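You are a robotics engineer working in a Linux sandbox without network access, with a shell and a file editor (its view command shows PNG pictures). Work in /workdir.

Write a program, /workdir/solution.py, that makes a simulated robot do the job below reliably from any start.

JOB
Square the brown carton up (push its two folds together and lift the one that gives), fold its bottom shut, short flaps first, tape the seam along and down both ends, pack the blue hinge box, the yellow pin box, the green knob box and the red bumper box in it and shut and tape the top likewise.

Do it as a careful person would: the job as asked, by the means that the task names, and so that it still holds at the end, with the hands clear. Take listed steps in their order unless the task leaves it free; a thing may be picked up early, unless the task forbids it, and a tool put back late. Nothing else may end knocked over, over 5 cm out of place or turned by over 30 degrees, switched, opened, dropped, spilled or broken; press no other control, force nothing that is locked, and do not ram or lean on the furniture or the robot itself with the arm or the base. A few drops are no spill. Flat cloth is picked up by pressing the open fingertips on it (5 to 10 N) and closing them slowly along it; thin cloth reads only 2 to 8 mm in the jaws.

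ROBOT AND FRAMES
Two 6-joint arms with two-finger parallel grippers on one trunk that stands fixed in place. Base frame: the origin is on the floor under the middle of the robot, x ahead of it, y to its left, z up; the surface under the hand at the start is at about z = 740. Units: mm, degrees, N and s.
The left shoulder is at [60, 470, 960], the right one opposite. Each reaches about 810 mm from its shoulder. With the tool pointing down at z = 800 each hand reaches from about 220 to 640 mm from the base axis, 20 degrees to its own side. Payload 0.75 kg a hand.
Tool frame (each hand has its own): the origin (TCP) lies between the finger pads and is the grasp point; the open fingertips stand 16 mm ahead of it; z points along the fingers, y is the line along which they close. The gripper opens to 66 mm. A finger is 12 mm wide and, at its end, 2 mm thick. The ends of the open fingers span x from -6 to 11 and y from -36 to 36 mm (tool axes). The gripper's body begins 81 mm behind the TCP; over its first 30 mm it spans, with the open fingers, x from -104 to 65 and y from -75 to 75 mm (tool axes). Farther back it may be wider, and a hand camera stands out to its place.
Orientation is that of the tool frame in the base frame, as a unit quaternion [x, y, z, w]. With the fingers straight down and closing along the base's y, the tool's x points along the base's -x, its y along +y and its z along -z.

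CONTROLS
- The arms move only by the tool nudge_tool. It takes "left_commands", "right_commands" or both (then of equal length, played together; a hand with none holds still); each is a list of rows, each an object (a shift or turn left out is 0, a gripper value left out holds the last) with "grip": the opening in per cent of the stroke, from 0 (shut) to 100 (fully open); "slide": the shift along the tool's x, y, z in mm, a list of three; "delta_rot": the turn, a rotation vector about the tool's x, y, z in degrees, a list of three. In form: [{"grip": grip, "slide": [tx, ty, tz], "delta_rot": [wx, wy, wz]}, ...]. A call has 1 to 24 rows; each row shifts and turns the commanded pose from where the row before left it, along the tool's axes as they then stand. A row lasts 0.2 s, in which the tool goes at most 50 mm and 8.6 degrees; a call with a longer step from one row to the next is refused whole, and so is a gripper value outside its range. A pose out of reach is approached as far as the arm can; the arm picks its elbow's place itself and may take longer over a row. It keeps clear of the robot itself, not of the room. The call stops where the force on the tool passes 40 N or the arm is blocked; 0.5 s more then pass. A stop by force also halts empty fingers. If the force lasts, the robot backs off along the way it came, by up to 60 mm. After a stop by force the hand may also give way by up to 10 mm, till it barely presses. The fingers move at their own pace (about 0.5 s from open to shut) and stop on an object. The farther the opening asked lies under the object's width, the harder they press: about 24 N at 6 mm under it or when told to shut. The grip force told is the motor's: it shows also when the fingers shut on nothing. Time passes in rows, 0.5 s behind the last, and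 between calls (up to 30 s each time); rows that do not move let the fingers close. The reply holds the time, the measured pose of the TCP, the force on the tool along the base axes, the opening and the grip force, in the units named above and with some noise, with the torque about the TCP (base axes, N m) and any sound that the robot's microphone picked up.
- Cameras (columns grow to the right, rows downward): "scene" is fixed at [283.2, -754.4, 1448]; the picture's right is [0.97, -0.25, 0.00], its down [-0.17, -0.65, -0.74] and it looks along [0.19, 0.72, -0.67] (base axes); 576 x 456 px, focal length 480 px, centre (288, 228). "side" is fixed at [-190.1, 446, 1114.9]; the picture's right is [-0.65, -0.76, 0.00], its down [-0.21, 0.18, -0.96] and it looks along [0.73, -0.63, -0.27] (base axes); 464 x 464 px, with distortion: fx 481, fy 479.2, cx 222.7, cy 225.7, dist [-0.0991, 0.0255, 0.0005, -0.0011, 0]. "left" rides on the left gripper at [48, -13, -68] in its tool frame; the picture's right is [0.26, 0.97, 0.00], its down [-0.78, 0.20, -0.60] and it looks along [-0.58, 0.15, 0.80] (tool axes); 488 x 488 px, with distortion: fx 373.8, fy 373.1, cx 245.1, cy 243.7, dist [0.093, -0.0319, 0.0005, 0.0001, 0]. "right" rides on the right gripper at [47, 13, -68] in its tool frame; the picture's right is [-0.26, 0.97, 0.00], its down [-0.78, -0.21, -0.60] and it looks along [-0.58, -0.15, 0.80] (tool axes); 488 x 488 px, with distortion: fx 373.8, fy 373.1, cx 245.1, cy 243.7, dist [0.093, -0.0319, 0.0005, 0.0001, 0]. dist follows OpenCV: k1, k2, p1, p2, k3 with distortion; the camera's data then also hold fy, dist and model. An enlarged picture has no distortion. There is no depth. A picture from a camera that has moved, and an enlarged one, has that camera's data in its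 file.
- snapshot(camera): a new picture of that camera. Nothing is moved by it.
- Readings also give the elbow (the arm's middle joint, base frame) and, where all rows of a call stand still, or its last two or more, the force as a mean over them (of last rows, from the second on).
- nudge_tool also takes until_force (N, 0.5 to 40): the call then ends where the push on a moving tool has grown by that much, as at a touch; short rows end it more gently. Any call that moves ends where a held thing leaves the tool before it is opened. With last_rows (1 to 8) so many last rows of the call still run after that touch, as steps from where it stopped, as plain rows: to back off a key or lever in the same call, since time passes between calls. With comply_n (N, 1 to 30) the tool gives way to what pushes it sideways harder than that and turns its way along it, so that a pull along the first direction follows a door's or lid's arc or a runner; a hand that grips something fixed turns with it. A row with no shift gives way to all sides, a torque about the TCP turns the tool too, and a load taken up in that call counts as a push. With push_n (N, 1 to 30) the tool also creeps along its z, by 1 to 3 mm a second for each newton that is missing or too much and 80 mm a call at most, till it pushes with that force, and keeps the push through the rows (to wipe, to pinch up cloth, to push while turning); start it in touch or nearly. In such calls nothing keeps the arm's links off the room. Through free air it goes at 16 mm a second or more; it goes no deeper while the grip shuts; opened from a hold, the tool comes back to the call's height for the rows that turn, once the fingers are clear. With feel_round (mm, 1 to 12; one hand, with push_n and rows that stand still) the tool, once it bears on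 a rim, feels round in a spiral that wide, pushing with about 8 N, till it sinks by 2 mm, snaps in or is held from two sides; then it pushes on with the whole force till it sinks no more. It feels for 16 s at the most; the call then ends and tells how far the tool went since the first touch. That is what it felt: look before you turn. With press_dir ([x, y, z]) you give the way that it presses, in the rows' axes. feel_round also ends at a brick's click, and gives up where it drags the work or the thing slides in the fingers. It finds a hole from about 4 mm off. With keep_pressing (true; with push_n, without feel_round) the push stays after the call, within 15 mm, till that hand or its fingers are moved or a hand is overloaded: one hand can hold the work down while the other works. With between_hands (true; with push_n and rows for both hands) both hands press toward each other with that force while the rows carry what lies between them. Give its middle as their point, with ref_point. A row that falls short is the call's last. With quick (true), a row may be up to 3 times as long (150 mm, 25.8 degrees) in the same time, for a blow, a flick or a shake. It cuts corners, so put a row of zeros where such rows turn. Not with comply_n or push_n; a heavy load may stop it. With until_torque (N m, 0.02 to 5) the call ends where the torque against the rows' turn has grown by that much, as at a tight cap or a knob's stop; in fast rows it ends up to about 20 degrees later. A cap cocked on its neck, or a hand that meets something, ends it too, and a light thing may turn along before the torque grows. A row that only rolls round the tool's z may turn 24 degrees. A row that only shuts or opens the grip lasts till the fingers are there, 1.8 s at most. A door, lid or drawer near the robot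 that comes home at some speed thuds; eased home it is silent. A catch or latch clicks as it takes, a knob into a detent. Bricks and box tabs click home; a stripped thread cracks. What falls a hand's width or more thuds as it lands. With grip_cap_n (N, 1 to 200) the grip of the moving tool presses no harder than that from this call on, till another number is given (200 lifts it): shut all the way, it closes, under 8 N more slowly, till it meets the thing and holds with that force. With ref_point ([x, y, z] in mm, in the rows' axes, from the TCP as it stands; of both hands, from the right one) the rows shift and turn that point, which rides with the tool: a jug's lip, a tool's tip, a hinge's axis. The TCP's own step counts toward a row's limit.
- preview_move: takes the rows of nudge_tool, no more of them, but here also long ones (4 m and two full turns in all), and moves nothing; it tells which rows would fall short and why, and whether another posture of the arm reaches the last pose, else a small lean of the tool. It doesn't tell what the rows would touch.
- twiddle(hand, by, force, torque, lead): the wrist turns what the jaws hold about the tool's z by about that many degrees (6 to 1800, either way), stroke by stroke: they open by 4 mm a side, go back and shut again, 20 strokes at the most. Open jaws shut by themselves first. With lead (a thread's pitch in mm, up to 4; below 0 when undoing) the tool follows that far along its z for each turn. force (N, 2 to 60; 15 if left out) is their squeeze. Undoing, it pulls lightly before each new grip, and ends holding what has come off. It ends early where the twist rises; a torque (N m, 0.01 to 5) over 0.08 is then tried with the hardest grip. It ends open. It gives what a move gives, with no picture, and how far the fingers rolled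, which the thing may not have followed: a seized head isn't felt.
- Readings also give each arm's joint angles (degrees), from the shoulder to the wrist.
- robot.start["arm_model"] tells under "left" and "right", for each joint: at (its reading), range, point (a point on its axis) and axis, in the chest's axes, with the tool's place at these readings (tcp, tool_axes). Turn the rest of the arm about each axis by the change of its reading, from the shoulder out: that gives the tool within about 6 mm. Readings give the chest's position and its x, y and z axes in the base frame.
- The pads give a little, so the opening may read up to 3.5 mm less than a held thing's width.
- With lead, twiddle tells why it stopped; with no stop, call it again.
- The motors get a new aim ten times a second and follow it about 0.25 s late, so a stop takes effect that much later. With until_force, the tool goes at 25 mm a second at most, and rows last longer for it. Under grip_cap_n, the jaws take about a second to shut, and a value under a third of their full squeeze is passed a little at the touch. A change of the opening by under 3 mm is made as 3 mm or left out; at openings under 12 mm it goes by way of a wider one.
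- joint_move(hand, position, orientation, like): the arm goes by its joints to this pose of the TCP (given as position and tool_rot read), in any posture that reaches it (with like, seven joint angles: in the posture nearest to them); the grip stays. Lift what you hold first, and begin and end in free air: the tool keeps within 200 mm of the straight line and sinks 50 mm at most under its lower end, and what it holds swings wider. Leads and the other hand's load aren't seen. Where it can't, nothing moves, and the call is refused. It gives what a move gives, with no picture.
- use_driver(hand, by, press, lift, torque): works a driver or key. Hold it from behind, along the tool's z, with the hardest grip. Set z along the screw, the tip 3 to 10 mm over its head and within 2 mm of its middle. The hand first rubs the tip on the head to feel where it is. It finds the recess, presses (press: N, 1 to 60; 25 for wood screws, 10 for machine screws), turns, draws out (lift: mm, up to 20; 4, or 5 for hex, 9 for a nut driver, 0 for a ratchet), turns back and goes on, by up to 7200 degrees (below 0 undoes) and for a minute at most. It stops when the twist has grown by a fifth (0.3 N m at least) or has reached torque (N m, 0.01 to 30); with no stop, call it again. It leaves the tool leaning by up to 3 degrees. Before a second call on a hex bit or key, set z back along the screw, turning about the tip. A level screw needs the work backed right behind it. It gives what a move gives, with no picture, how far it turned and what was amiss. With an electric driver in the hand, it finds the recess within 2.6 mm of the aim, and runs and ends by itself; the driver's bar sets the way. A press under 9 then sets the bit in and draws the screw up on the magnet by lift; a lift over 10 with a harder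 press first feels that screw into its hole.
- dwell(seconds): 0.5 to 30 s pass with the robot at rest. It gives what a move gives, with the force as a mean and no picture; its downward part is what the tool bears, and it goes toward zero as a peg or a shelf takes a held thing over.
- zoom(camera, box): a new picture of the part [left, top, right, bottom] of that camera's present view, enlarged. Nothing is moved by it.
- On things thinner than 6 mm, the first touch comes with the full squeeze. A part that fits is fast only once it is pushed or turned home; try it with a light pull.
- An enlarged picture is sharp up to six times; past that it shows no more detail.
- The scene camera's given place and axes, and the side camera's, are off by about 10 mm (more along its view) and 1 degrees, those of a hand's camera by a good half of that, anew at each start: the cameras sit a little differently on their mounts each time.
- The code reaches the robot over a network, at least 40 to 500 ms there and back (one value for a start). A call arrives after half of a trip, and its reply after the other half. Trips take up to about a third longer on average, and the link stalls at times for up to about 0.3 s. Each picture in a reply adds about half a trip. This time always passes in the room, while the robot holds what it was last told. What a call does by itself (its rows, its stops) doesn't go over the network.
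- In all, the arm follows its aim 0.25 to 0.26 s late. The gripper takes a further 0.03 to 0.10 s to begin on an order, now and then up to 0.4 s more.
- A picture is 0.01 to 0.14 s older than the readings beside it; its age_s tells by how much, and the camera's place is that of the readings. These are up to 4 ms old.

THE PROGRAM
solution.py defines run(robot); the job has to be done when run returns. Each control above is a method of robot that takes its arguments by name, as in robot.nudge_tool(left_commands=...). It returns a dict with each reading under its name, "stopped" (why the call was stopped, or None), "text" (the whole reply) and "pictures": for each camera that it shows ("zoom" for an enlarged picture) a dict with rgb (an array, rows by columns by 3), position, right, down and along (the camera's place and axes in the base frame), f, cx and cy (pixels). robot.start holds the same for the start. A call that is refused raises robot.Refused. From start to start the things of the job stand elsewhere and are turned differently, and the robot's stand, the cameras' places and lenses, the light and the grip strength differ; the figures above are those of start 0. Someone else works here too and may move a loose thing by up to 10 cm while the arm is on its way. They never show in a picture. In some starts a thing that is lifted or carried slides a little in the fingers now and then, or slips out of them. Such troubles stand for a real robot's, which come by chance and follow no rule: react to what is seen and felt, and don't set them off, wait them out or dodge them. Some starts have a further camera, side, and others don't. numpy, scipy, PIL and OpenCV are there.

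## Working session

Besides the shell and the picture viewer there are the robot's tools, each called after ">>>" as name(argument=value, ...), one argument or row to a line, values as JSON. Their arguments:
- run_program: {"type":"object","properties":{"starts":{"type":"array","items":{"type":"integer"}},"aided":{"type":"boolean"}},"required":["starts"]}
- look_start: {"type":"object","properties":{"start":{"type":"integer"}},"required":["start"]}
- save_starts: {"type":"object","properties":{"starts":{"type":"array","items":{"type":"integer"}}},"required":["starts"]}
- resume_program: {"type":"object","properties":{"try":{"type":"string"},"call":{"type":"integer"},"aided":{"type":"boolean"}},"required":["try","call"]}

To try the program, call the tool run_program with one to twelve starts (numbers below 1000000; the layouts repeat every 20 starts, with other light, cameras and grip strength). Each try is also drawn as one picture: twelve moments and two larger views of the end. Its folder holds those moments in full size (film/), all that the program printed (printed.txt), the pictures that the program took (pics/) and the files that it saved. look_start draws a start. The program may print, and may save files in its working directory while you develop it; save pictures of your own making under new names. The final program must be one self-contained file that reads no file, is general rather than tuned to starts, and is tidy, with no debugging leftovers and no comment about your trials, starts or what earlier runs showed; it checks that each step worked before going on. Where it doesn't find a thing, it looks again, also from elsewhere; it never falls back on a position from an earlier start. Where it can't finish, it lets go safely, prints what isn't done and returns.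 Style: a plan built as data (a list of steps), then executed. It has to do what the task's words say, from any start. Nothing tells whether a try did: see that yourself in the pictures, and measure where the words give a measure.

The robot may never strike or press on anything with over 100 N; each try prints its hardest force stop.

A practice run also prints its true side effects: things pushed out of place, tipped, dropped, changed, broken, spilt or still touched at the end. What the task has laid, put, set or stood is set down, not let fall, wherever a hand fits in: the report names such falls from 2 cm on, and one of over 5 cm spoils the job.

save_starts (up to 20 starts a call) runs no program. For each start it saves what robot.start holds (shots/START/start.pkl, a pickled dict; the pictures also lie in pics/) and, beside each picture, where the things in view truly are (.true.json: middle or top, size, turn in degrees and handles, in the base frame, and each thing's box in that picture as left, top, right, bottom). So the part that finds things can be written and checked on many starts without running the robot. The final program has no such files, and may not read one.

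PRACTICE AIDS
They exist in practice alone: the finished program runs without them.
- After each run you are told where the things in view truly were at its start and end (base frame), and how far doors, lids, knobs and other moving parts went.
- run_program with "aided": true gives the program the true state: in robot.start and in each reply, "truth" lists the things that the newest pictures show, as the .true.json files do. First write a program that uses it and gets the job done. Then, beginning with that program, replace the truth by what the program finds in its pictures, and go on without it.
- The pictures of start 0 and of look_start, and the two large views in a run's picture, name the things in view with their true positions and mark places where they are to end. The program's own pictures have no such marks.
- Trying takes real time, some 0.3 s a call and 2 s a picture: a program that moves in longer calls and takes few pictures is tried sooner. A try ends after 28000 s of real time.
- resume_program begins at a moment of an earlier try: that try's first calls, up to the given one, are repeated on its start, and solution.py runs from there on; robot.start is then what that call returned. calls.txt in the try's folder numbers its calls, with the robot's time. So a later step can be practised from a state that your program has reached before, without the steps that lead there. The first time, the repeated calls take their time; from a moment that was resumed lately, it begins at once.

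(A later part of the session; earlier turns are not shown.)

```bash
cd /workdir; ls; ls src dev; wc -l src/*.py dev/*.py
```

```text
cal
dev
pics
runs
shots
solution.py
src
start0
tmp
dev:
ba.py
ba2.py
ba3.py
base0.py
bot.py
design.py
devtools.py
e1.py
e10.py
e11.py
e12.py
e13.py
e14.py
e15.py
e16.py
e2.py
e3.py
e4.py
e5.py
e6.py
e7.py
e8.py
e9.py
fing.py
fric.py
fric2.py
kin.py
mk.sh
mont.py
off.py
stiff.py

src:
00_head.py
10_arm.py
20_calib.py
30_things.py
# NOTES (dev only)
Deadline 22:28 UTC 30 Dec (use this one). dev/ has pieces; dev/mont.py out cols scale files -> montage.
  133 src/00_head.py
  278 src/10_arm.py
  137 src/20_calib.py
    9 src/30_things.py
   31 dev/ba.py
   27 dev/ba2.py
   26 dev/ba3.py
   40 dev/base0.py
   55 dev/bot.py
   37 dev/design.py
  112 dev/devtools.py
   18 dev/e1.py
   39 dev/e10.py
   26 dev/e11.py
   17 dev/e12.py
   20 dev/e13.py
   20 dev/e14.py
   13 dev/e15.py
   33 dev/e16.py
   15 dev/e2.py
   10 dev/e3.py
   24 dev/e4.py
    9 dev/e5.py
   17 dev/e6.py
   28 dev/e7.py
   31 dev/e8.py
   19 dev/e9.py
   63 dev/fing.py
   34 dev/fric.py
   18 dev/fric2.py
   44 dev/kin.py
   12 dev/mont.py
   25 dev/off.py
   18 dev/stiff.py
 1438 total
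```

```bash
cd /workdir; cat src/00_head.py src/10_arm.py
```

```text
"""Erect a flat carton, tape its bottom, pack four boxes and tape its top.

Lengths are in mm and angles in degrees, in the robot's base frame.
"""
import cv2
import numpy as np
from scipy.ndimage import map_coordinates
from scipy.optimize import least_squares
from scipy.spatial.transform import Rotation

HANDS = ("left", "right")
X, Y, Z = np.eye(3)


class Failed(Exception):
    """A step did not work out."""


# ---------------------------------------------------------------- geometry

def vec(*v):
    return np.array(v, float)


def norm(v):
    return float(np.linalg.norm(v))


def unit(v):
    v = np.asarray(v, float)
    return v / np.linalg.norm(v, axis=-1, keepdims=True)


def sin(a):
    return np.sin(np.radians(a))


def cos(a):
    return np.cos(np.radians(a))


def atan2(y, x):
    return np.degrees(np.arctan2(y, x))


def wrap(a, period=360.0):
    return (a + period / 2) % period - period / 2


def rx(a):
    c, s = cos(a), sin(a)
    return np.array([[1, 0, 0], [0, c, -s], [0, s, c]])


def ry(a):
    c, s = cos(a), sin(a)
    return np.array([[c, 0, s], [0, 1, 0], [-s, 0, c]])


def rz(a):
    c, s = cos(a), sin(a)
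    return np.array([[c, -s, 0], [s, c, 0], [0, 0, 1]])


def turn(rotvec):
    return cv2.Rodrigues(np.radians(np.asarray(rotvec, float)))[0]


def turn_of(matrix):
    return np.degrees(Rotation.from_matrix(matrix).as_rotvec())


def axes(z, y=None, x=None):
    """Axes with this z, and y (or x) as near as can be to the one given."""
    z = unit(z)
    x = unit(np.cross(y, z) if x is None else x - z * (z @ x))
    return np.column_stack([x, np.cross(z, x), z])


class Pose:
    """A rigid frame; `pose @ other` chains frames, `pose(points)` maps points.

    As a goal for a hand it may also carry the force (N) that the hand is to exert there.
    """
    force = np.zeros(3)

    def __init__(self, p=(0, 0, 0), R=None):
        self.p = np.array(p, float)
        self.R = np.eye(3) if R is None else np.array(R, float)

    def __matmul__(self, other):
        return Pose(self(other.p), self.R @ other.R)

    def __call__(self, points):
        return np.asarray(points, float) @ self.R.T + self.p

    def __add__(self, shift):
        return Pose(self.p + shift, self.R)

    def __sub__(self, shift):
        return Pose(self.p - shift, self.R)

    def inv(self):
        return Pose(-self.R.T @ self.p, self.R.T)

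    def pushing(self, force):
        pose = Pose(self.p, self.R)
        pose.force = np.asarray(force, float)
        return pose

    def back(self, distance):
        return self + -distance * self.R[:, 2]

    def turned(self, rotvec, about):
        R = turn(rotvec)
        return Pose(about + R @ (self.p - about), R @ self.R)

    def toward(self, other, share):
        return Pose(self.p + share * (other.p - self.p),
                    self.R @ turn(share * turn_of(self.R.T @ other.R))
                    ).pushing(self.force + share * (other.force - self.force))

    def gap(self, other):
        return norm(other.p - self.p), norm(turn_of(self.R.T @ other.R))

    @property
    def yaw(self):
        return atan2(self.R[1, 0], self.R[0, 0])


def small_pose(six):
    return Pose(six[:3], turn(six[3:6]))


# ---------------------------------------------------------------- the robot

class Arm:
    """Kinematics of one arm, with the corrections that calibration finds.

    Joint angles are kept in the right arm's sense; the left arm mirrors them.
    """
    UPPER = vec(59.55, 0, 300)
    FORE, HAND = 300.0, 199.7
    LOW = vec(-175, -104, 2, -175, -105, -175)
    HIGH = vec(175, 70, 178, 175, 126, 175)
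    STIFFNESS = vec(1350, 4500, 3800, 800, 1600, 250)   # N mm for each degree
    FRICTION = vec(0.26, 0.6, 0.43, 0.17, 0.13, 0.32)   # degrees that a joint stops short

    def __init__(self, name, start):
        self.name = name
        self.side = 1 if name == "left" else -1
        self.mirror = vec(-1, 1, 1, -1, 1, -1) if name == "left" else np.ones(6)
        self.shoulder = vec(*start["arm_model"][name]["point"][1]) + np.round(start["chest position"])
        self.zero = np.zeros(6)
        self.mount = Pose()
        self.given_camera = self.read_pose(start).inv() @ picture_pose(start["pictures"][name])

    def read_pose(self, reply):
        return Pose(reply[self.name + "_position"],
                    Rotation.from_quat(reply[self.name + "_tool_rot"]).as_matrix())

    def read_joints(self, reply):
        coarse = np.delete(reply[self.name + "_joint angles"], 2) * self.mirror
        fine = self.joints(self.read_pose(reply), coarse)
        return coarse if fine is None or np.abs(fine - coarse).max() > 1 else fine

    def links(self, q):
        """Elbow, wrist and tool pose at these joint angles."""
        upper = rz(q[0]) @ ry(q[1])
        fore = upper @ ry(q[2])
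        elbow = self.shoulder + upper @ self.UPPER
        wrist = elbow + self.FORE * fore[:, 2]
        R = fore @ rz(q[3]) @ ry(q[4]) @ rz(q[5])
        return elbow, wrist, Pose(wrist + self.HAND * R[:, 2], R)

    def tool(self, q):
        return self.links(q)[2]

    def give(self, q, force, at=None):
        """How far the soft joints have to be aimed past q to exert a force, at the TCP or at a point."""
        elbow, wrist, tool = self.links(q)
        across = rz(q[0]) @ Y
        fore = rz(q[0]) @ ry(q[1] + q[2])
        shafts = [Z, across, across, fore[:, 2], fore @ rz(q[3]) @ Y, tool.R[:, 2]]
        levers = (tool.p if at is None else at) - np.array([self.shoulder] * 2 + [elbow] + [wrist] * 3)
        return (np.cross(shafts, levers) @ force) / self.STIFFNESS

    def sag(self, q):
        """How far the joints have to be aimed past q to carry the arm itself."""
        elbow, _, tool = self.links(q)
        return self.give(q, 12 * Z, elbow) * (0, 1, 0, 0, 0, 0) + self.give(q, 6.2 * Z, tool.back(120).p)

    def joints(self, pose, near=None):
        """Joint angles that give this tool pose, or None if it is too far."""
        w = pose.p - self.HAND * pose.R[:, 2] - self.shoulder
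        r, d, a = np.hypot(w[0], w[1]), norm(w), norm(self.UPPER)
        c = (a * a + d * d - self.FORE ** 2) / (2 * a * d)
        if abs(c) > 1:
            return None
        upper = atan2(r, w[2]) - np.degrees(np.arccos(c))
        fore = atan2(r - a * sin(upper), w[2] - a * cos(upper)) % 360
        waist, lift = atan2(w[1], w[0]), upper - atan2(self.UPPER[0], self.UPPER[2])
        M = (rz(waist) @ ry(fore)).T @ pose.R
        bend = np.degrees(np.arccos(np.clip(M[2, 2], -1, 1)))
        both = [vec(waist, lift, fore - lift, atan2(s * M[1, 2], s * M[0, 2]), s * bend,
                    atan2(s * M[2, 1], -s * M[2, 0])) for s in (1, -1)]
        if near is None:
            return both[0]
        return near + min((wrap(q - near) for q in both), key=lambda dq: np.abs(dq).sum())

    def margin(self, q):
        """Degrees left to the nearest joint limit, for true joint angles."""
        if q is None:
            return -99.0
        return min((q - self.zero - self.LOW).min(), (self.HIGH - q + self.zero).min())

    @property
    def camera(self):
        """The hand camera's true pose in the tool frame."""
        return self.mount @ self.given_camera


def picture_pose(picture):
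    R = np.column_stack([picture["right"], picture["down"], picture["along"]])
    return Pose(picture["position"], Rotation.from_matrix(R).as_matrix())


class View:
    """A picture together with the pose and the lens of its camera."""

    def __init__(self, picture, camera):
        self.camera = camera
        self.rgb = picture["rgb"]
        self.given = self.pose = picture_pose(picture)
        self.focal = vec(picture["f"], picture.get("fy", picture["f"]))
        self.centre = vec(picture["cx"], picture["cy"])
        self.dist = np.array(picture.get("dist", np.zeros(5)), float)
        self.joints = self.width = None

    def pixels(self, points, pose=None):
        """Where points show; those behind or far beside the camera land far outside."""
        local = (pose or self.pose).inv()(points)
        xy = local[..., :2] / np.maximum(local[..., 2:], 1e-3)
        r2 = np.minimum((xy ** 2).sum(-1, keepdims=True), 1.5)
        xy = xy * (1 + self.dist[0] * r2 + self.dist[1] * r2 ** 2)
        return np.clip(xy * self.focal + self.centre - 0.5, -1e4, 1e4)

    def local_rays(self, pixels):
        xy = seen = (np.asarray(pixels, float) + 0.5 - self.centre) / self.focal
        for _ in range(6):
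            r2 = (xy ** 2).sum(-1, keepdims=True)
            xy = seen / (1 + self.dist[0] * r2 + self.dist[1] * r2 ** 2)
        return unit(np.concatenate([xy, np.ones_like(xy[..., :1])], -1))

    def on_level(self, pixels, z):
        """The points at height z that show at these pixels."""
        rays = self.local_rays(pixels) @ self.pose.R.T
        return self.pose.p + rays * (z - self.pose.p[2]) / np.minimum(rays[..., 2:], -1e-3)

    def inside(self, pixels, border=3):
        size = vec(*self.rgb.shape[1::-1])
        return ((pixels >= border) & (pixels <= size - 1 - border)).all(-1)


class Rig:
    """Moves the two arms in true (calibrated) coordinates and takes their pictures.

    The joints are soft, so each command is aimed off by what friction, sag and
    the wanted force will take away.
    """
    STROKE = 66.0

    def __init__(self, robot):
        self.robot = robot
        self.reply = robot.start
        self.arms = {h: Arm(h, robot.start) for h in HANDS}
        self.sent, self.aim, self.push, self.trend, self.trim, self.load = {}, {}, {}, {}, {}, {}
        for hand in HANDS:
            self.load[hand] = (0.0, np.zeros(3))
            self.take_over(hand)

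    def take_over(self, hand):
        """The robot has dropped its command and holds the measured pose."""
        self.sent[hand] = self.arms[hand].read_pose(self.reply)
        self.aim[hand] = self.arms[hand].read_joints(self.reply)
        self.push[hand], self.trend[hand], self.trim[hand] = np.zeros(3), np.zeros(6), np.zeros(6)

    def joints(self, hand):
        return self.arms[hand].read_joints(self.reply) + self.arms[hand].zero

    def pose(self, hand):
        return self.arms[hand].tool(self.joints(hand))

    def aimed(self, hand):
        return self.arms[hand].tool(self.aim[hand] + self.arms[hand].zero).pushing(self.push[hand])

    def width(self, hand):
        return self.reply[hand + "_gripper_width"]

    def call(self, control, **arguments):
        self.reply = getattr(self.robot, control)(**arguments)
        return self.reply

    def wait(self, seconds=0.5):
        self.call("dwell", seconds=seconds)

    def grip(self, hand, width, **options):
        """Set the opening in mm; returns the opening that the fingers came to."""
        rows = [{"grip": float(np.clip(100 * width / self.STROKE, 0, 100))}]
        self.call("nudge_tool", **{hand + "_commands": rows}, **options)
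        if self.reply["stopped"]:
            self.take_over(hand)
        return self.width(hand)

    def command(self, hand, q, force):
        """The pose to send so that the arm comes to these true joint angles."""
        arm, (weight, middle) = self.arms[hand], self.load[hand]
        read = q - arm.zero
        self.trend[hand] = np.clip(self.trend[hand] + (read - self.aim[hand]) / 0.2, -1, 1)
        self.aim[hand], self.push[hand] = read, force
        return arm.tool(read + arm.FRICTION * self.trend[hand] + self.trim[hand] + arm.sag(q)
                        + arm.give(q, force) + arm.give(q, weight * Z, arm.tool(q)(middle)))

    def play(self, tracks, **options):
        """Run equally long lists of (true joint angles, force); True if not stopped."""
        rows = {h: [] for h in tracks}
        for points in zip(*tracks.values()):
            goals = {h: self.command(h, *point) for h, point in zip(tracks, points)}
            count = max(1, int(np.ceil(max(np.divide(self.sent[h].gap(goals[h]), (48, 8.3)).max() for h in goals))))
            for hand, goal in goals.items():
                for left in range(count, 0, -1):
                    pose = self.sent[hand].toward(goal, 1 / left)
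                    step, self.sent[hand] = self.sent[hand].inv() @ pose, pose
                    rows[hand].append({"slide": step.p.tolist(), "delta_rot": turn_of(step.R).tolist()})
        for first in range(0, len(rows[hand]), 24):
            self.call("nudge_tool", **{h + "_commands": r[first:first + 24] for h, r in rows.items()}, **options)
            if self.reply["stopped"]:
                for hand in tracks:
                    self.take_over(hand)
                return False
        return True

    def tracks(self, paths, step=35.0, swing=7.0):
        """Joint angles and forces along straight lines through equally many poses for each hand."""
        here = {h: self.aimed(h) for h in paths}
        tracks = {h: [(self.aim[h] + self.arms[h].zero, None)] for h in paths}
        for goals in zip(*paths.values()):
            gaps = np.array([(*here[h].gap(goal), norm(goal.force - here[h].force)) for h, goal in zip(paths, goals)])
            count = max(1, int(np.ceil((gaps / (step, swing, step)).max())))
            for hand, goal in zip(paths, goals):
                for i in range(1, count + 1):
                    pose = here[hand].toward(goal, i / count)
                    q = self.arms[hand].joints(pose, tracks[hand][-1][0])
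                    if self.arms[hand].margin(q) < 1.5:
                        raise Failed(f"the {hand} hand cannot reach {goal.p.round()}")
                    tracks[hand].append((q, pose.force))
                here[hand] = goal
        return {h: track[1:] for h, track in tracks.items()}

    def move_both(self, paths, step=35.0, swing=7.0, **options):
        return self.play(self.tracks(paths, step, swing), **options)

    def move(self, hand, *poses, **options):
        return self.move_both({hand: poses}, **options)

    def swing(self, goals, step=38.0):
        """Go to these true joint angles (a set for each hand), straight in joint space."""
        starts = {h: self.aim[h] + self.arms[h].zero for h in goals}
        count = 1
        for hand, goal in goals.items():
            self.trim[hand] = np.zeros(6)
            poses = [self.arms[hand].tool(q) for q in np.linspace(starts[hand], goal, 13)]
            gaps = np.array([a.gap(b) for a, b in zip(poses, poses[1:])])
            count = max(count, int(np.ceil(12 * (gaps / (step, step / 5)).max())))
        return self.play({h: [(q, np.zeros(3)) for q in np.linspace(starts[h], goal, count + 1)[1:]]
                          for h, goal in goals.items()})

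    def jump(self, hand, q):
        """Let the robot find its own way to these true joint angles; the command is then known exactly."""
        arm = self.arms[hand]
        pose = arm.tool(q - arm.zero)
        self.call("joint_move", hand=hand, position=pose.p.tolist(),
                  orientation=Rotation.from_matrix(pose.R).as_quat().tolist(),
                  like=np.insert((q - arm.zero) * arm.mirror, 2, 0).tolist())
        self.take_over(hand)
        if not self.reply["stopped"]:
            self.sent[hand], self.aim[hand] = pose, q - arm.zero

    def settle(self, hands, within=1.0, tries=4):
        """In free air, aim off by what the joints still fall short."""
        for _ in range(tries):
            off = [h for h in hands if max(self.pose(h).gap(self.aimed(h))) > within]
            if not off:
                return
            for hand in off:
                miss = self.aim[hand] - self.arms[hand].read_joints(self.reply)
                self.trim[hand] = self.trim[hand] + 0.8 * miss
                self.trend[hand] = np.clip(self.trend[hand] + miss / 0.4, -1, 1)
            self.move_both({h: [self.aimed(h)] for h in off})

    def look(self, hand):
        view = View(self.robot.snapshot(camera=hand)["pictures"][hand], hand)
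        arm = self.arms[hand]
        view.joints, view.width = arm.read_joints(self.reply), self.width(hand)
        view.pose = self.true_camera(view, arm.zero, arm.mount)
        return view

    def true_camera(self, view, zero, mount):
        arm = self.arms[view.camera]
        return arm.tool(view.joints + zero) @ mount @ arm.tool(view.joints).inv() @ view.given
```

```bash
cd /workdir; cat src/20_calib.py src/30_things.py dev/devtools.py dev/e16.py dev/mk.sh dev/off.py
```

```text
# ---------------------------------------------------------------- calibration

# Postures that show the bench from many sides, in an order that is free to swing through.
SURVEY = {
    "left": [(-80, 38, 34, 60, 118, 49), (-39, 40, 30, -30, 71, -100), (-72, 8, 95, 34, 43, -144),
             (-80, -21, 134, 50, 73, -8), (1, 34, 70, -52, 100, 43), (1, -8, 125, -64, 71, 17)],
    "right": [(-9, -6, 95, 59, 81, 73), (-20, 8, 106, 42, 90, -64), (71, -19, 136, -56, 80, -8),
              (65, 40, 59, -58, 103, -53), (53, 48, 30, -18, 109, 76), (62, -9, 105, -29, 33, 148)],
}
PARKED = {"left": vec(-15, -25, 115, 0, 85, -15), "right": vec(15, -25, 115, 0, 85, 15)}

# Outline of an open finger as its hand camera sees it, in the tool frame: (from, to, samples).
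FINGER_OUTLINE = [((-18.0, 37.4, -27.7), (-3.4, 33.3, 11.8), 14),
                  ((0.8, 32.8, 16.4), (5.8, 32.8, 16.4), 5),
                  ((8.8, 35.9, 13.5), (15.1, 49.9, -18.2), 14)]


def sample(image, pixels):
    return map_coordinates(image, [pixels[..., 1], pixels[..., 0]], order=1, mode="nearest")


def fit_mount(arm, views):
    """How the camera sits on the hand, from where its open fingers show."""
    view = views[0]
    brightest = np.sort([v.rgb[..., 0] for v in views], axis=0)[-2:].mean(0)
    image = np.log(cv2.GaussianBlur(brightest, (0, 0), 0.8) + 25)
    flips = [vec(1, s, 1) for s in (1, -1)]
    points = np.vstack([np.linspace(a, b, n) * f for f in flips for a, b, n in FINGER_OUTLINE])
    along = np.vstack([[unit(np.subtract(b, a)) * f * f[1]] * n for f in flips for a, b, n in FINGER_OUTLINE])
    six = np.zeros(6)

    def shown(six, points):
        return view.pixels(points, small_pose(six) @ arm.given_camera)

    for reach in (70, 45, 25, 12, 6, 3):
        here = shown(six, points)
        outward = unit(shown(six, points + 0.1 * along) - here)[:, ::-1] * (1, -1)
        offsets = np.arange(-reach, reach + 0.1, 0.25)
        profile = sample(image, here[:, None] + offsets[:, None] * outward[:, None])
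        rise = np.exp(profile[:, 6:]) - np.exp(profile[:, :-6]) if reach < 4 else profile[:, 6:] - profile[:, :-6]
        edge = here + offsets[3:-3][rise.argmax(1), None] * outward
        good = view.inside(edge) & (rise.max(1) > 0.15)
        six = least_squares(
            lambda s: np.r_[((shown(s, points) - edge) * outward).sum(1)[good] / max(0.5, reach / 8),
                            s / (6, 6, 6, 0.7, 0.7, 0.7)], six, loss="soft_l1").x
    return six


def match_views(views):
    """Pairs of rays (view, ray, view, ray) that show the same spot."""
    sift = cv2.SIFT_create(1500, contrastThreshold=0.015)
    found = []
    for view in views:
        keys, marks = sift.detectAndCompute(cv2.cvtColor(view.rgb, cv2.COLOR_RGB2GRAY), None)
        found.append((view.local_rays([np.subtract(k.pt, 0.25) for k in keys]),
                      np.sqrt(marks / marks.sum(1, keepdims=True))))
    pairs = []
    for i, (rays_i, marks_i) in enumerate(found):
        for j, (rays_j, marks_j) in enumerate(found[:i]):
            alike = marks_i @ marks_j.T
            best = np.argpartition(-alike, 1, axis=1)[:, :2]
            unlike = 1 - np.take_along_axis(alike, best, 1)
            good = (unlike[:, 0] < 0.58 * unlike[:, 1]) & (alike.argmax(0)[best[:, 0]] == np.arange(len(best)))
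            a, b = rays_i[good], rays_j[best[good, 0]]
            moved = np.linalg.norm(a - b, axis=1) > 0.02
            a, b = a[moved], b[moved]
            if len(a) < 12:
                continue
            _, fits = cv2.findEssentialMat(a[:, :2] / a[:, 2:], b[:, :2] / b[:, 2:], np.eye(3),
                                           cv2.RANSAC, 0.999, 1 / 374)
            if fits is not None and fits.sum() >= 10:
                pairs += [(i, p, j, q) for p, q, ok in zip(a, b, fits[:, 0]) if ok]
    return pairs


def fit_joint_zeros(rig, views):
    """Find the joints' zeros and the cameras' mounts that make all views agree.

    Returns for each hand how many matched spots bear the result out.
    """
    pairs = match_views(views)
    if not pairs:
        return dict.fromkeys(HANDS, 0)
    first, rays_a, second, rays_b = (np.array(column) for column in zip(*pairs))
    count = len(views)
    prior = np.concatenate([np.r_[np.zeros(6), fit_mount(rig.arms[h], [v for v in views if v.camera == h])]
                            for h in HANDS] + [np.zeros(6 * count)])
    spread = np.r_[[1, 1, 1, 3, 3, 5, 0.8, 0.8, 0.8, 0.3, 0.3, 0.3] * 2, [0.5, 0.5, 0.5, 0.1, 0.1, 0.1] * count]
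    state = prior.copy()

    def camera(i, state):
        own = state[12 * HANDS.index(views[i].camera):][:12]
        pose, slack = rig.true_camera(views[i], own[:6], small_pose(own[6:])), state[24 + 6 * i:][:6]
        return Pose(pose.p + slack[:3], turn(slack[3:]) @ pose.R)

    for scale in (30, 20, 10, 10, 5, 3, 2, 1, 1, 0.7, 0.5, 0.5):
        poses = [camera(i, state) for i in range(count)]
        chain = np.zeros((count, 6, len(state)))
        for i, pose in enumerate(poses):
            chain[i, :, 24 + 6 * i:30 + 6 * i] = np.eye(6)
            for k in 12 * HANDS.index(views[i].camera) + np.arange(12):
                other = camera(i, state + 0.01 * (np.arange(len(state)) == k))
                chain[i, :, k] = np.r_[other.p - pose.p, turn_of(other.R @ pose.R.T)] / 0.01
        places, turns = np.array([p.p for p in poses]), np.array([p.R for p in poses])
        a, b = np.einsum("nij,nj->ni", turns[first], rays_a), np.einsum("nij,nj->ni", turns[second], rays_b)
        base, normal = places[second] - places[first], np.cross(a, b)
        by_a, by_b = np.cross(a, np.cross(b, base)), np.cross(b, np.cross(base, a))
        pixel = np.sqrt((by_a ** 2 + by_b ** 2).sum(1)) / views[0].focal[0]
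        miss = (base * normal).sum(1) / pixel
        across = normal - unit(base) * (normal * unit(base)).sum(1, keepdims=True)
        slope = (np.einsum("ni,nik->nk", np.c_[-across, np.radians(by_a)], chain[first])
                 + np.einsum("ni,nik->nk", np.c_[across, np.radians(by_b)], chain[second]))
        weight = 1 / (1 + (miss / scale) ** 2) / scale
        slope *= (weight / pixel)[:, None]
        state -= np.linalg.solve(slope.T @ slope + np.diag(spread ** -2),
                                 slope.T @ (miss * weight) + (state - prior) / spread ** 2)
    for k, hand in enumerate(HANDS):
        rig.arms[hand].zero = state[12 * k:12 * k + 6]
        rig.arms[hand].mount = small_pose(state[12 * k + 6:12 * k + 12])
    for i, view in enumerate(views):
        view.pose = camera(i, state)
    owners = np.array([v.camera for v in views])[np.r_[first, second]][np.tile(np.abs(miss) < 1, 2)]
    return {h: int((owners == h).sum()) for h in HANDS}


def survey(rig):
    views = []
    for hand in HANDS:
        rig.swing(PARKED)
        for posture in SURVEY[hand]:
            rig.swing({hand: vec(*posture)})
            rig.wait()
            views.append(rig.look(hand))
    rig.swing(PARKED)
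    return views


# ---------------------------------------------------------------- the things of the job

TABLE = 740.0

# The carton's frame lies in the middle of its walls: x toward the left (short) wall,
# y toward the back (long) wall, z toward its top. Lengths run between the creases.
LENGTH, WIDTH, BOARD = 240.0, 170.0, 3.5
LONG_CREASE, SHORT_CREASE, FLAP = 50.6, 47.0, 85.5

# ---- development helpers
import os,pickle,hashlib,time
from PIL import Image
np.set_printoptions(precision=1,suppress=True,linewidth=200)
def start_key(robot):
    m=robot.start['pictures']['scene']['position'] if 'scene' in robot.start.get('pictures',{}) else None
    return None if m is None else '_'.join(str(int(round(v))) for v in m)
def save_view(v,name):
    Image.fromarray(v.rgb).save(name+'.png'); pickle.dump(v.__dict__|{'given':(v.given.p,v.given.R),'pose':(v.pose.p,v.pose.R)},open(name+'.pkl','wb'))
def load_view(f):
    d=pickle.load(open(f,'rb')); v=View.__new__(View); v.__dict__.update(d); v.given=Pose(*d['given']); v.pose=Pose(*d['pose']); return v
class Counting:
    def __init__(s,robot,n=0): s._r=robot; s.n=n; s.start=robot.start; s.Refused=robot.Refused; s.truth=robot.start.get('truth')
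    def __getattr__(s,name):
        f=getattr(s._r,name)
        def g(**kw):
            s.n+=1; r=f(**kw)
            if r.get('truth'): s.truth=r['truth']
            if r.get('stopped'): print(f'   #{s.n} stopped:',r['stopped'])
            for k in r:
                if 'sound' in k or 'heard' in k: print(f'   #{s.n}',k,r[k])
            return r
        return g
def start_no(): return os.getcwd().split('start')[-1].split('_')[0]
def dev_rig(robot):
    rig=Rig(Counting(robot)); f=f'/workdir/cal/{start_no()}.pk'
    for h in HANDS: rig.jump(h,PARKED[h])
    if os.path.exists(f):
        for h,(z,p,R) in pickle.load(open(f,'rb')).items(): rig.arms[h].zero=z; rig.arms[h].mount=Pose(p,R)
    else:
        views=survey(rig); print(fit_joint_zeros(rig,views)); os.makedirs('/workdir/cal',exist_ok=True)
        for i,v in enumerate(views): save_view(v,f'/workdir/cal/{start_no()}_{i:02d}')
        pickle.dump({h:(a.zero,a.mount.p,a.mount.R) for h,a in rig.arms.items()},open(f,'wb'))
    return rig
class _P(pickle.Pickler):
    def persistent_id(s,o):
        if isinstance(o,type) and globals().get(o.__name__) is o and o.__name__ not in('Rotation',): return 'c:'+o.__name__
        if isinstance(o,Counting): return 'robot'
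def checkpoint(obj,name):
    rig=obj if isinstance(obj,Rig) else obj.rig
    rig.wait()
    with open(name+'.ck','wb') as f: pickle.dump(rig.robot.n,f); _P(f).dump(obj)
    print('CHECKPOINT',name,rig.robot.n)
def restore(robot,path):
    with open('/workdir/runs/'+path+'.ck','rb') as f:
        c=Counting(robot,pickle.load(f))
        class U(pickle.Unpickler):
            def persistent_load(s,i): return c if i=='robot' else globals()[i[2:]]
        return U(f).load()
def things(rig): return {t['name'].replace('brown carton ','').replace('brown ',''):t for t in rig.robot.truth or []}
def tell(rig,tag='',hands=HANDS,more=()):
    T=things(rig); s=f'#{rig.robot.n} {tag}'
    for h in hands: s+=f" {h[0].upper()}{rig.pose(h).p.round().astype(int).tolist()} e{(rig.pose(h).p-rig.aimed(h).p).round().astype(int).tolist()} F{np.round(rig.reply[h+'_wrist_force']).astype(int).tolist()} w{rig.width(h):.0f}"
    for n in('carton',)+tuple(more):
        if n in T: t=T[n]; s+=f" | {n} {[int(v) for v in t['centre']]} y{t.get('yaw')} t{t.get('tilt')}"
    s+=' '+' '.join(f"{''.join(w[0] for w in n.split()[:2])}{t['now']:.0f}" for n,t in sorted(T.items()) if 'now' in t and n not in('back wall','left wall') and (abs(t['now'])>1))
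    print(s.replace(', ',','))
    log(rig,tag)
LOG=[]
def log(rig,tag=''):
    LOG.append(dict(tag=tag,aim={h:rig.arms[h].joints(rig.sent[h],rig.aim[h]) for h in HANDS},nom=dict(rig.aim),trend=dict(rig.trend),q={h:rig.arms[h].read_joints(rig.reply) for h in HANDS},reply={k:v for k,v in rig.reply.items() if k not in('pictures','text')}))
    pickle.dump(LOG,open('log.pk','wb'))
def shot(rig,cam,name,at=None,size=250):
    if cam in HANDS and at is None: v=rig.look(cam); save_view(v,name); return v
    if at is None: p=rig.robot.snapshot(camera=cam)['pictures'][cam]
    else:
        v=rig.look(cam) if cam in HANDS else View(pickle.load(open(f'/workdir/shots/{int(start_no())%20}/start.pkl','rb'))['pictures'][cam],cam)
        u=v.pixels(vec(*at)); r=size*v.focal[0]/norm(vec(*at)-v.pose.p)
        H,W=v.rgb.shape[:2]
        p=rig.robot.zoom(camera=cam,box=[int(max(0,u[0]-r)),int(max(0,u[1]-r)),int(min(W,u[0]+r)),int(min(H,u[1]+r))])['pictures']['zoom']
    v=View(p,cam); save_view(v,name); return v
def tip(p,R): return Pose(vec(*p)-R@vec(3,0,16),R)
def chisel(p,heading,pitch,width=66):
    d=unit(heading); z=d*cos(pitch)-Z*sin(pitch); R=axes(z,x=-X)
    s=np.sign(R[2,1]); 
    return Pose(vec(*p)-R@vec(3,-s*(width/2+1),16),R)
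def lowtip(rig,h,width=66):
    P=rig.pose(h); s=np.sign(P.R[2,1]); return P(vec(3,-s*(width/2+1),16))
def gun_in_hand(rig,h='right'):
    t=things(rig)['red tape gun']; P=rig.pose(h).inv(); c=P(t['centre']); hd=P(t['handles'][0]); d=c-hd
    print('    gun in hand: centre',c,'handle',hd,'phi %.1f'%atan2(-d[0],d[2]),'world',t['centre'],t['yaw'],t['tilt'],t['foot_top_z'])
    return c,hd
def true_hold(rig,h='right'):
    t=things(rig)['red tape gun']; P=rig.pose(h).inv(); c=P(t['centre']); hd=P(t['handles'][0]); d=c-hd
    u=unit(d*[1,0,1]); v=Y*np.sign(d[1]); R=np.column_stack([u,v,np.cross(u,v)])
    R=R@rz(np.sign(d[1])*0+ (atan2(abs(d[1]),norm(d*[1,0,1]))-atan2(17,93.4)))
    return Pose(c,R)
ROLLER=vec(143.5,-46.5,0)
def gun_pose(p,t,lean):
    t=unit(t); u=-Z*cos(lean)-t*sin(lean); v=-t*cos(lean)+Z*sin(lean); R=np.column_stack([u,v,np.cross(u,v)])
    return Pose(vec(*p)-R@ROLLER,R)
def roller(rig,h='right'): return (rig.pose(h)@true_hold(rig,h))(ROLLER)
def true_carton(rig,refresh=False):
    if refresh: rig.robot.snapshot(camera='scene'); rig.wait()
    T=things(rig); th=90.
    for n in('left wall','right wall'):
        if n in T: th=T[n]['now']
    if 'back wall' in T: th=180-T['back wall']['now']
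    d=vec(-cos(th),sin(th),0); n=vec(sin(th),cos(th),0)
    W={'front':-85*d-Y*1.75,'back':85*d+Y*1.75,'left':120*X+1.75*n,'right':-120*X-1.75*n}
    A=[];B=[]
    for k,w in W.items():
        t=T.get('carton' if k=='front' else k+' wall')
        if t: A.append(w);B.append(t['centre'])
        for e,s in(('top',1),('bottom',-1)):
            t=T.get(f'{k} {e} flap')
            if t: A.append(w+Z*s*(50.6 if k in('front','back') else 47));B.append(t['pivot'])
    A=np.array(A);B=np.array(B); R=Rotation.align_vectors(B-B.mean(0),A-A.mean(0))[0].as_matrix()
    K=Pose(B.mean(0)-R@A.mean(0),R); return K,th
def say_carton(rig,tag=''):
    K,th=true_carton(rig); print('   ',tag,'K',K.p,'yaw %.1f'%K.yaw,'Z',K.R[:,2]*100,'th',th)
def square(rig,C0):
    U=C0.R[:,1]
    def frame(th): return C0-U*np.interp(th,(25,70),(0,100))
    A=lambda th,C:C(vec(0,-120-170*cos(th),3.5+170*sin(th)))
    R=lambda th,C:chisel(A(th,C),U,70)
    Ls=[];Rs=[]
    for th in(2,2.1,4,7,10,15,20,25,32,40,48,55,62,70,80,90,97):
        C=frame(th); F=np.interp(th,(2,2.1,10,25,50),(4,18,18,10,7)); f=F*unit(C(vec(0,120,3.5))-A(th,C))-Z*np.interp(th,(70,90),(0,3))
        Ls.append(chisel(C(vec(0,121,1.5)),-U,np.interp(th,(40,70),(66,42)),2).pushing(-(f@U)*U-2*Z)); Rs.append(R(th,C).pushing(f))
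    rig.move_both({'left':Ls,'right':Rs},step=6); tell(rig)
    L=rig.aimed('left')
    rig.move('right',R(97,C).pushing(-8*Z+2*U))
    rig.move('left',L+U*10,L+U*40+Z*60,L+U*150+Z*150)
    rig.move('right',*[R(th,C).pushing(-np.interp(th,(97,125),(8,5))*Z+np.interp(th,(97,125),(2,0))*U) for th in np.linspace(97,134,9)],step=10); tell(rig)
    rig.move('right',*[R(th,C).pushing(-np.interp(th,(88,135),(0,5))*Z) for th in np.linspace(134,88,10)],R(88,C)+Z*10-U*30,R(88,C)+Z*60-U*100,step=10); tell(rig)
def clamp(K,side,at,pitch,gap,force,camera):
    inward=-side*X; R=axes(inward*cos(pitch)+camera*Z*-sin(pitch)*-1,x=camera*Z)
    return (K@tip(side*X*(123.5+gap)+at,R)).pushing(K.R@inward*force)
def run(robot):
    rig=restore(robot,'019_start17/a')
    square(rig,Pose((383,-160,740),rz(-1)))
    K,th=true_carton(rig,True); say_carton(rig)
    S={'left':1,'right':-1}; at=vec(0,22,0)
    rig.grip('left',66)
    rig.swing({h:rig.arms[h].joints(clamp(K,s,at,0,40,0,1)+Z*80,rig.joints(h)) for h,s in S.items()}); print([rig.joints(h) for h in HANDS])
    rig.move_both({h:[clamp(K,s,at,0,25,0,1)] for h,s in S.items()})
    rig.move_both({h:[clamp(K,s,at,0,0,0,1),clamp(K,s,at,0,0,6,1)] for h,s in S.items()},step=6); tell(rig); say_carton(rig)
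    goal=Pose((385,-170,740+136),np.column_stack([Y,X,-Z]))
    path=[K+Z*40]+[Pose((K+Z*85).toward(goal+Z*35,a).p,K.toward(goal,a).R) for a in(0.2,0.5,0.8,1)]+[goal+Z*8]
    rig.move_both({h:[clamp(k,s,at,0,0,6,1) for k in path] for h,s in S.items()},step=15,swing=5); tell(rig); say_carton(rig)
    rig.move_both({h:[clamp(goal-Z*1,s,at,0,0,6,1),clamp(goal,s,at,0,0,0,1),clamp(goal,s,at,0,30,0,1)] for h,s in S.items()},step=4); tell(rig); say_carton(rig)
    shot(rig,'scene','s1',(400,-200,880),300)
    checkpoint(rig,'a')
#!/bin/bash
cd /workdir; cat src/[0-8]*.py dev/devtools.py "$@" > solution.py
import glob,sys
for f in sorted(glob.glob('/workdir/src/[0-8]*.py'))+['/workdir/dev/devtools.py']: exec(compile(open(f).read(),f,'exec'))
class FakeRobot:
    Refused=Exception
    def __init__(s,n): s.start=pickle.load(open(f'/workdir/shots/{n%20}/start.pkl','rb'))
def off_rig(n):
    rig=Rig(FakeRobot(n)); f=f'/workdir/cal/{n}.pk'
    if os.path.exists(f):
        for h,(z,p,R) in pickle.load(open(f,'rb')).items(): rig.arms[h].zero=z; rig.arms[h].mount=Pose(p,R)
    return rig
def ortho(v,z,x0,x1,y0,y1,res=1.0,grid=50,F=None):
    xs=np.arange(x1,x0,-res); ys=np.arange(y1,y0,-res)
    P=np.stack([*np.meshgrid(xs,ys,indexing='ij'),np.full((len(xs),len(ys)),z)],-1)
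    u=v.pixels(P if F is None else F(P)).astype(np.float32); im=cv2.remap(v.rgb,u[...,0],u[...,1],cv2.INTER_CUBIC)
    if grid:
        for x in range(-(-x0//grid)*grid,x1,grid):
            r=int((x1-x)/res); im[min(r,len(xs)-1),::3]=(0,255,255); cv2.putText(im,str(x),(0,r),0,.35,(255,255,255))
        for y in range(-(-y0//grid)*grid,y1,grid):
            c=int((y1-y)/res); im[::3,min(c,len(ys)-1)]=(0,255,255); cv2.putText(im,str(y),(c,10),0,.35,(255,255,255))
    return im
def show(ims,cols=None,name='a'):
    cols=cols or len(ims); h=max(i.shape[0] for i in ims); w=max(i.shape[1] for i in ims)
    M=np.zeros((h*(-(-len(ims)//cols)),w*cols,3),np.uint8)
    for k,i in enumerate(ims): M[k//cols*h:k//cols*h+i.shape[0],k%cols*w:k%cols*w+i.shape[1]]=i
    Image.fromarray(M).save(f'/workdir/tmp/{name}.png')
```

View /workdir/start0/pics/000_scene.png

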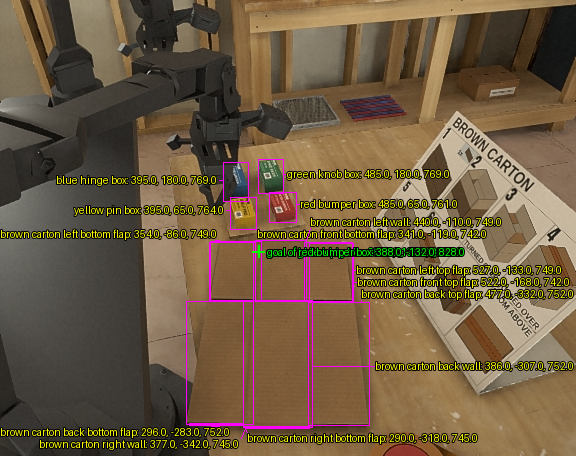

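```bash
cd /workdir; ls runs; ls runs/025_start17; cat runs/025_start17/printed.txt; ls tmp | head -50; python3 - <<'E'
import json
for t in json.load(open('shots/17/pics/000_scene.true.json')) if False else []: print(t)
E
ls shots/17 shots/17/pics; nproc
```

```text
002_start6
003_start6
004_start17
005_start17
006_start17
006_start5
007_start17
008_start17
009_start17
010_start17
011_start17
012_start17
013_start17
014_start17
015_start17
016_start17
017_start17
017_start37
018_start17
019_start17
020_start17
021_start17
022_start17
023_start17
024_start17
025_start17
calls.txt
film
film.png
log.pk
pics
printed.txt
solution.py
#20  L[388,-129,754] e[2,-1,0] F[1,6,1] w0 R[383,-331,938] e[1,2,-1] F[-6,-7,6] w66 | carton [383,-268,744] y-92.0 t1 rw101
#23  L[388,22,901] e[-1,1,-3] F[6,-6,-3] w0 R[386,-238,892] e[2,-3,0] F[-6,-6,4] w66 | carton [384,-267,742] y-92.0 t0 rw135
#25  L[388,23,901] e[-1,1,-2] F[4,-5,-3] w0 R[382,-459,1003] e[2,1,3] F[0,0,-4] w66 | carton [384,-265,742] y-91.0 t0 rw75
     K [ 383.8 -286.8  825.7] yaw 88.5 Z [100.   -2.6  -0.1] th 75.1
[array([ -48.9,   49. ,   78.5, -123.9,   54.6, -131. ]), array([-32.1,  31.9, 116.5,  63.4, 105.5, 118.2])]
#32  L[388,-147,852] e[3,1,5] F[-3,13,4] w66 R[378,-425,851] e[1,1,3] F[4,-10,-5] w66 | carton [386,-287,742] y-93.0 t0 rw90
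     K [ 385.8 -287.3  828.6] yaw 87.4 Z [99.9 -4.5  0.1] th 89.9
Traceback (most recent call last):
  File "solution.py", line 699, in run
    rig.move_both({h:[clamp(k,s,at,0,0,6,1) for k in path] for h,s in S.items()},step=15,swing=5); tell(rig); say_carton(rig)
    ~~~~~~~~~~~~~^^^^^^^^^^^^^^^^^^^^^^^^^^^^^^^^^^^^^^^^^^^^^^^^^^^^^^^^^^^^^^^^^^^^^^^^^^^^^^^^
  File "solution.py", line 361, in move_both
    return self.play(self.tracks(paths, step, swing), **options)
                     ~~~~~~~~~~~^^^^^^^^^^^^^^^^^^^^
  File "solution.py", line 355, in tracks
    raise Failed(f"the {hand} hand cannot reach {goal.p.round()}")
<run_path>.Failed: the left hand cannot reach [400. -89. 928.]
a.png
b.png
leaf.png
leafz1.png
leafz2.png
m_scene0.png
m_scene1.png
shots/17:
pics
start.pkl

shots/17/pics:
000_left.json
000_left.png
000_left.true.json
000_right.json
000_right.png
000_right.true.json
000_scene.json
000_scene.png
000_scene.true.json
000_side.json
000_side.png
000_side.true.json
2
```

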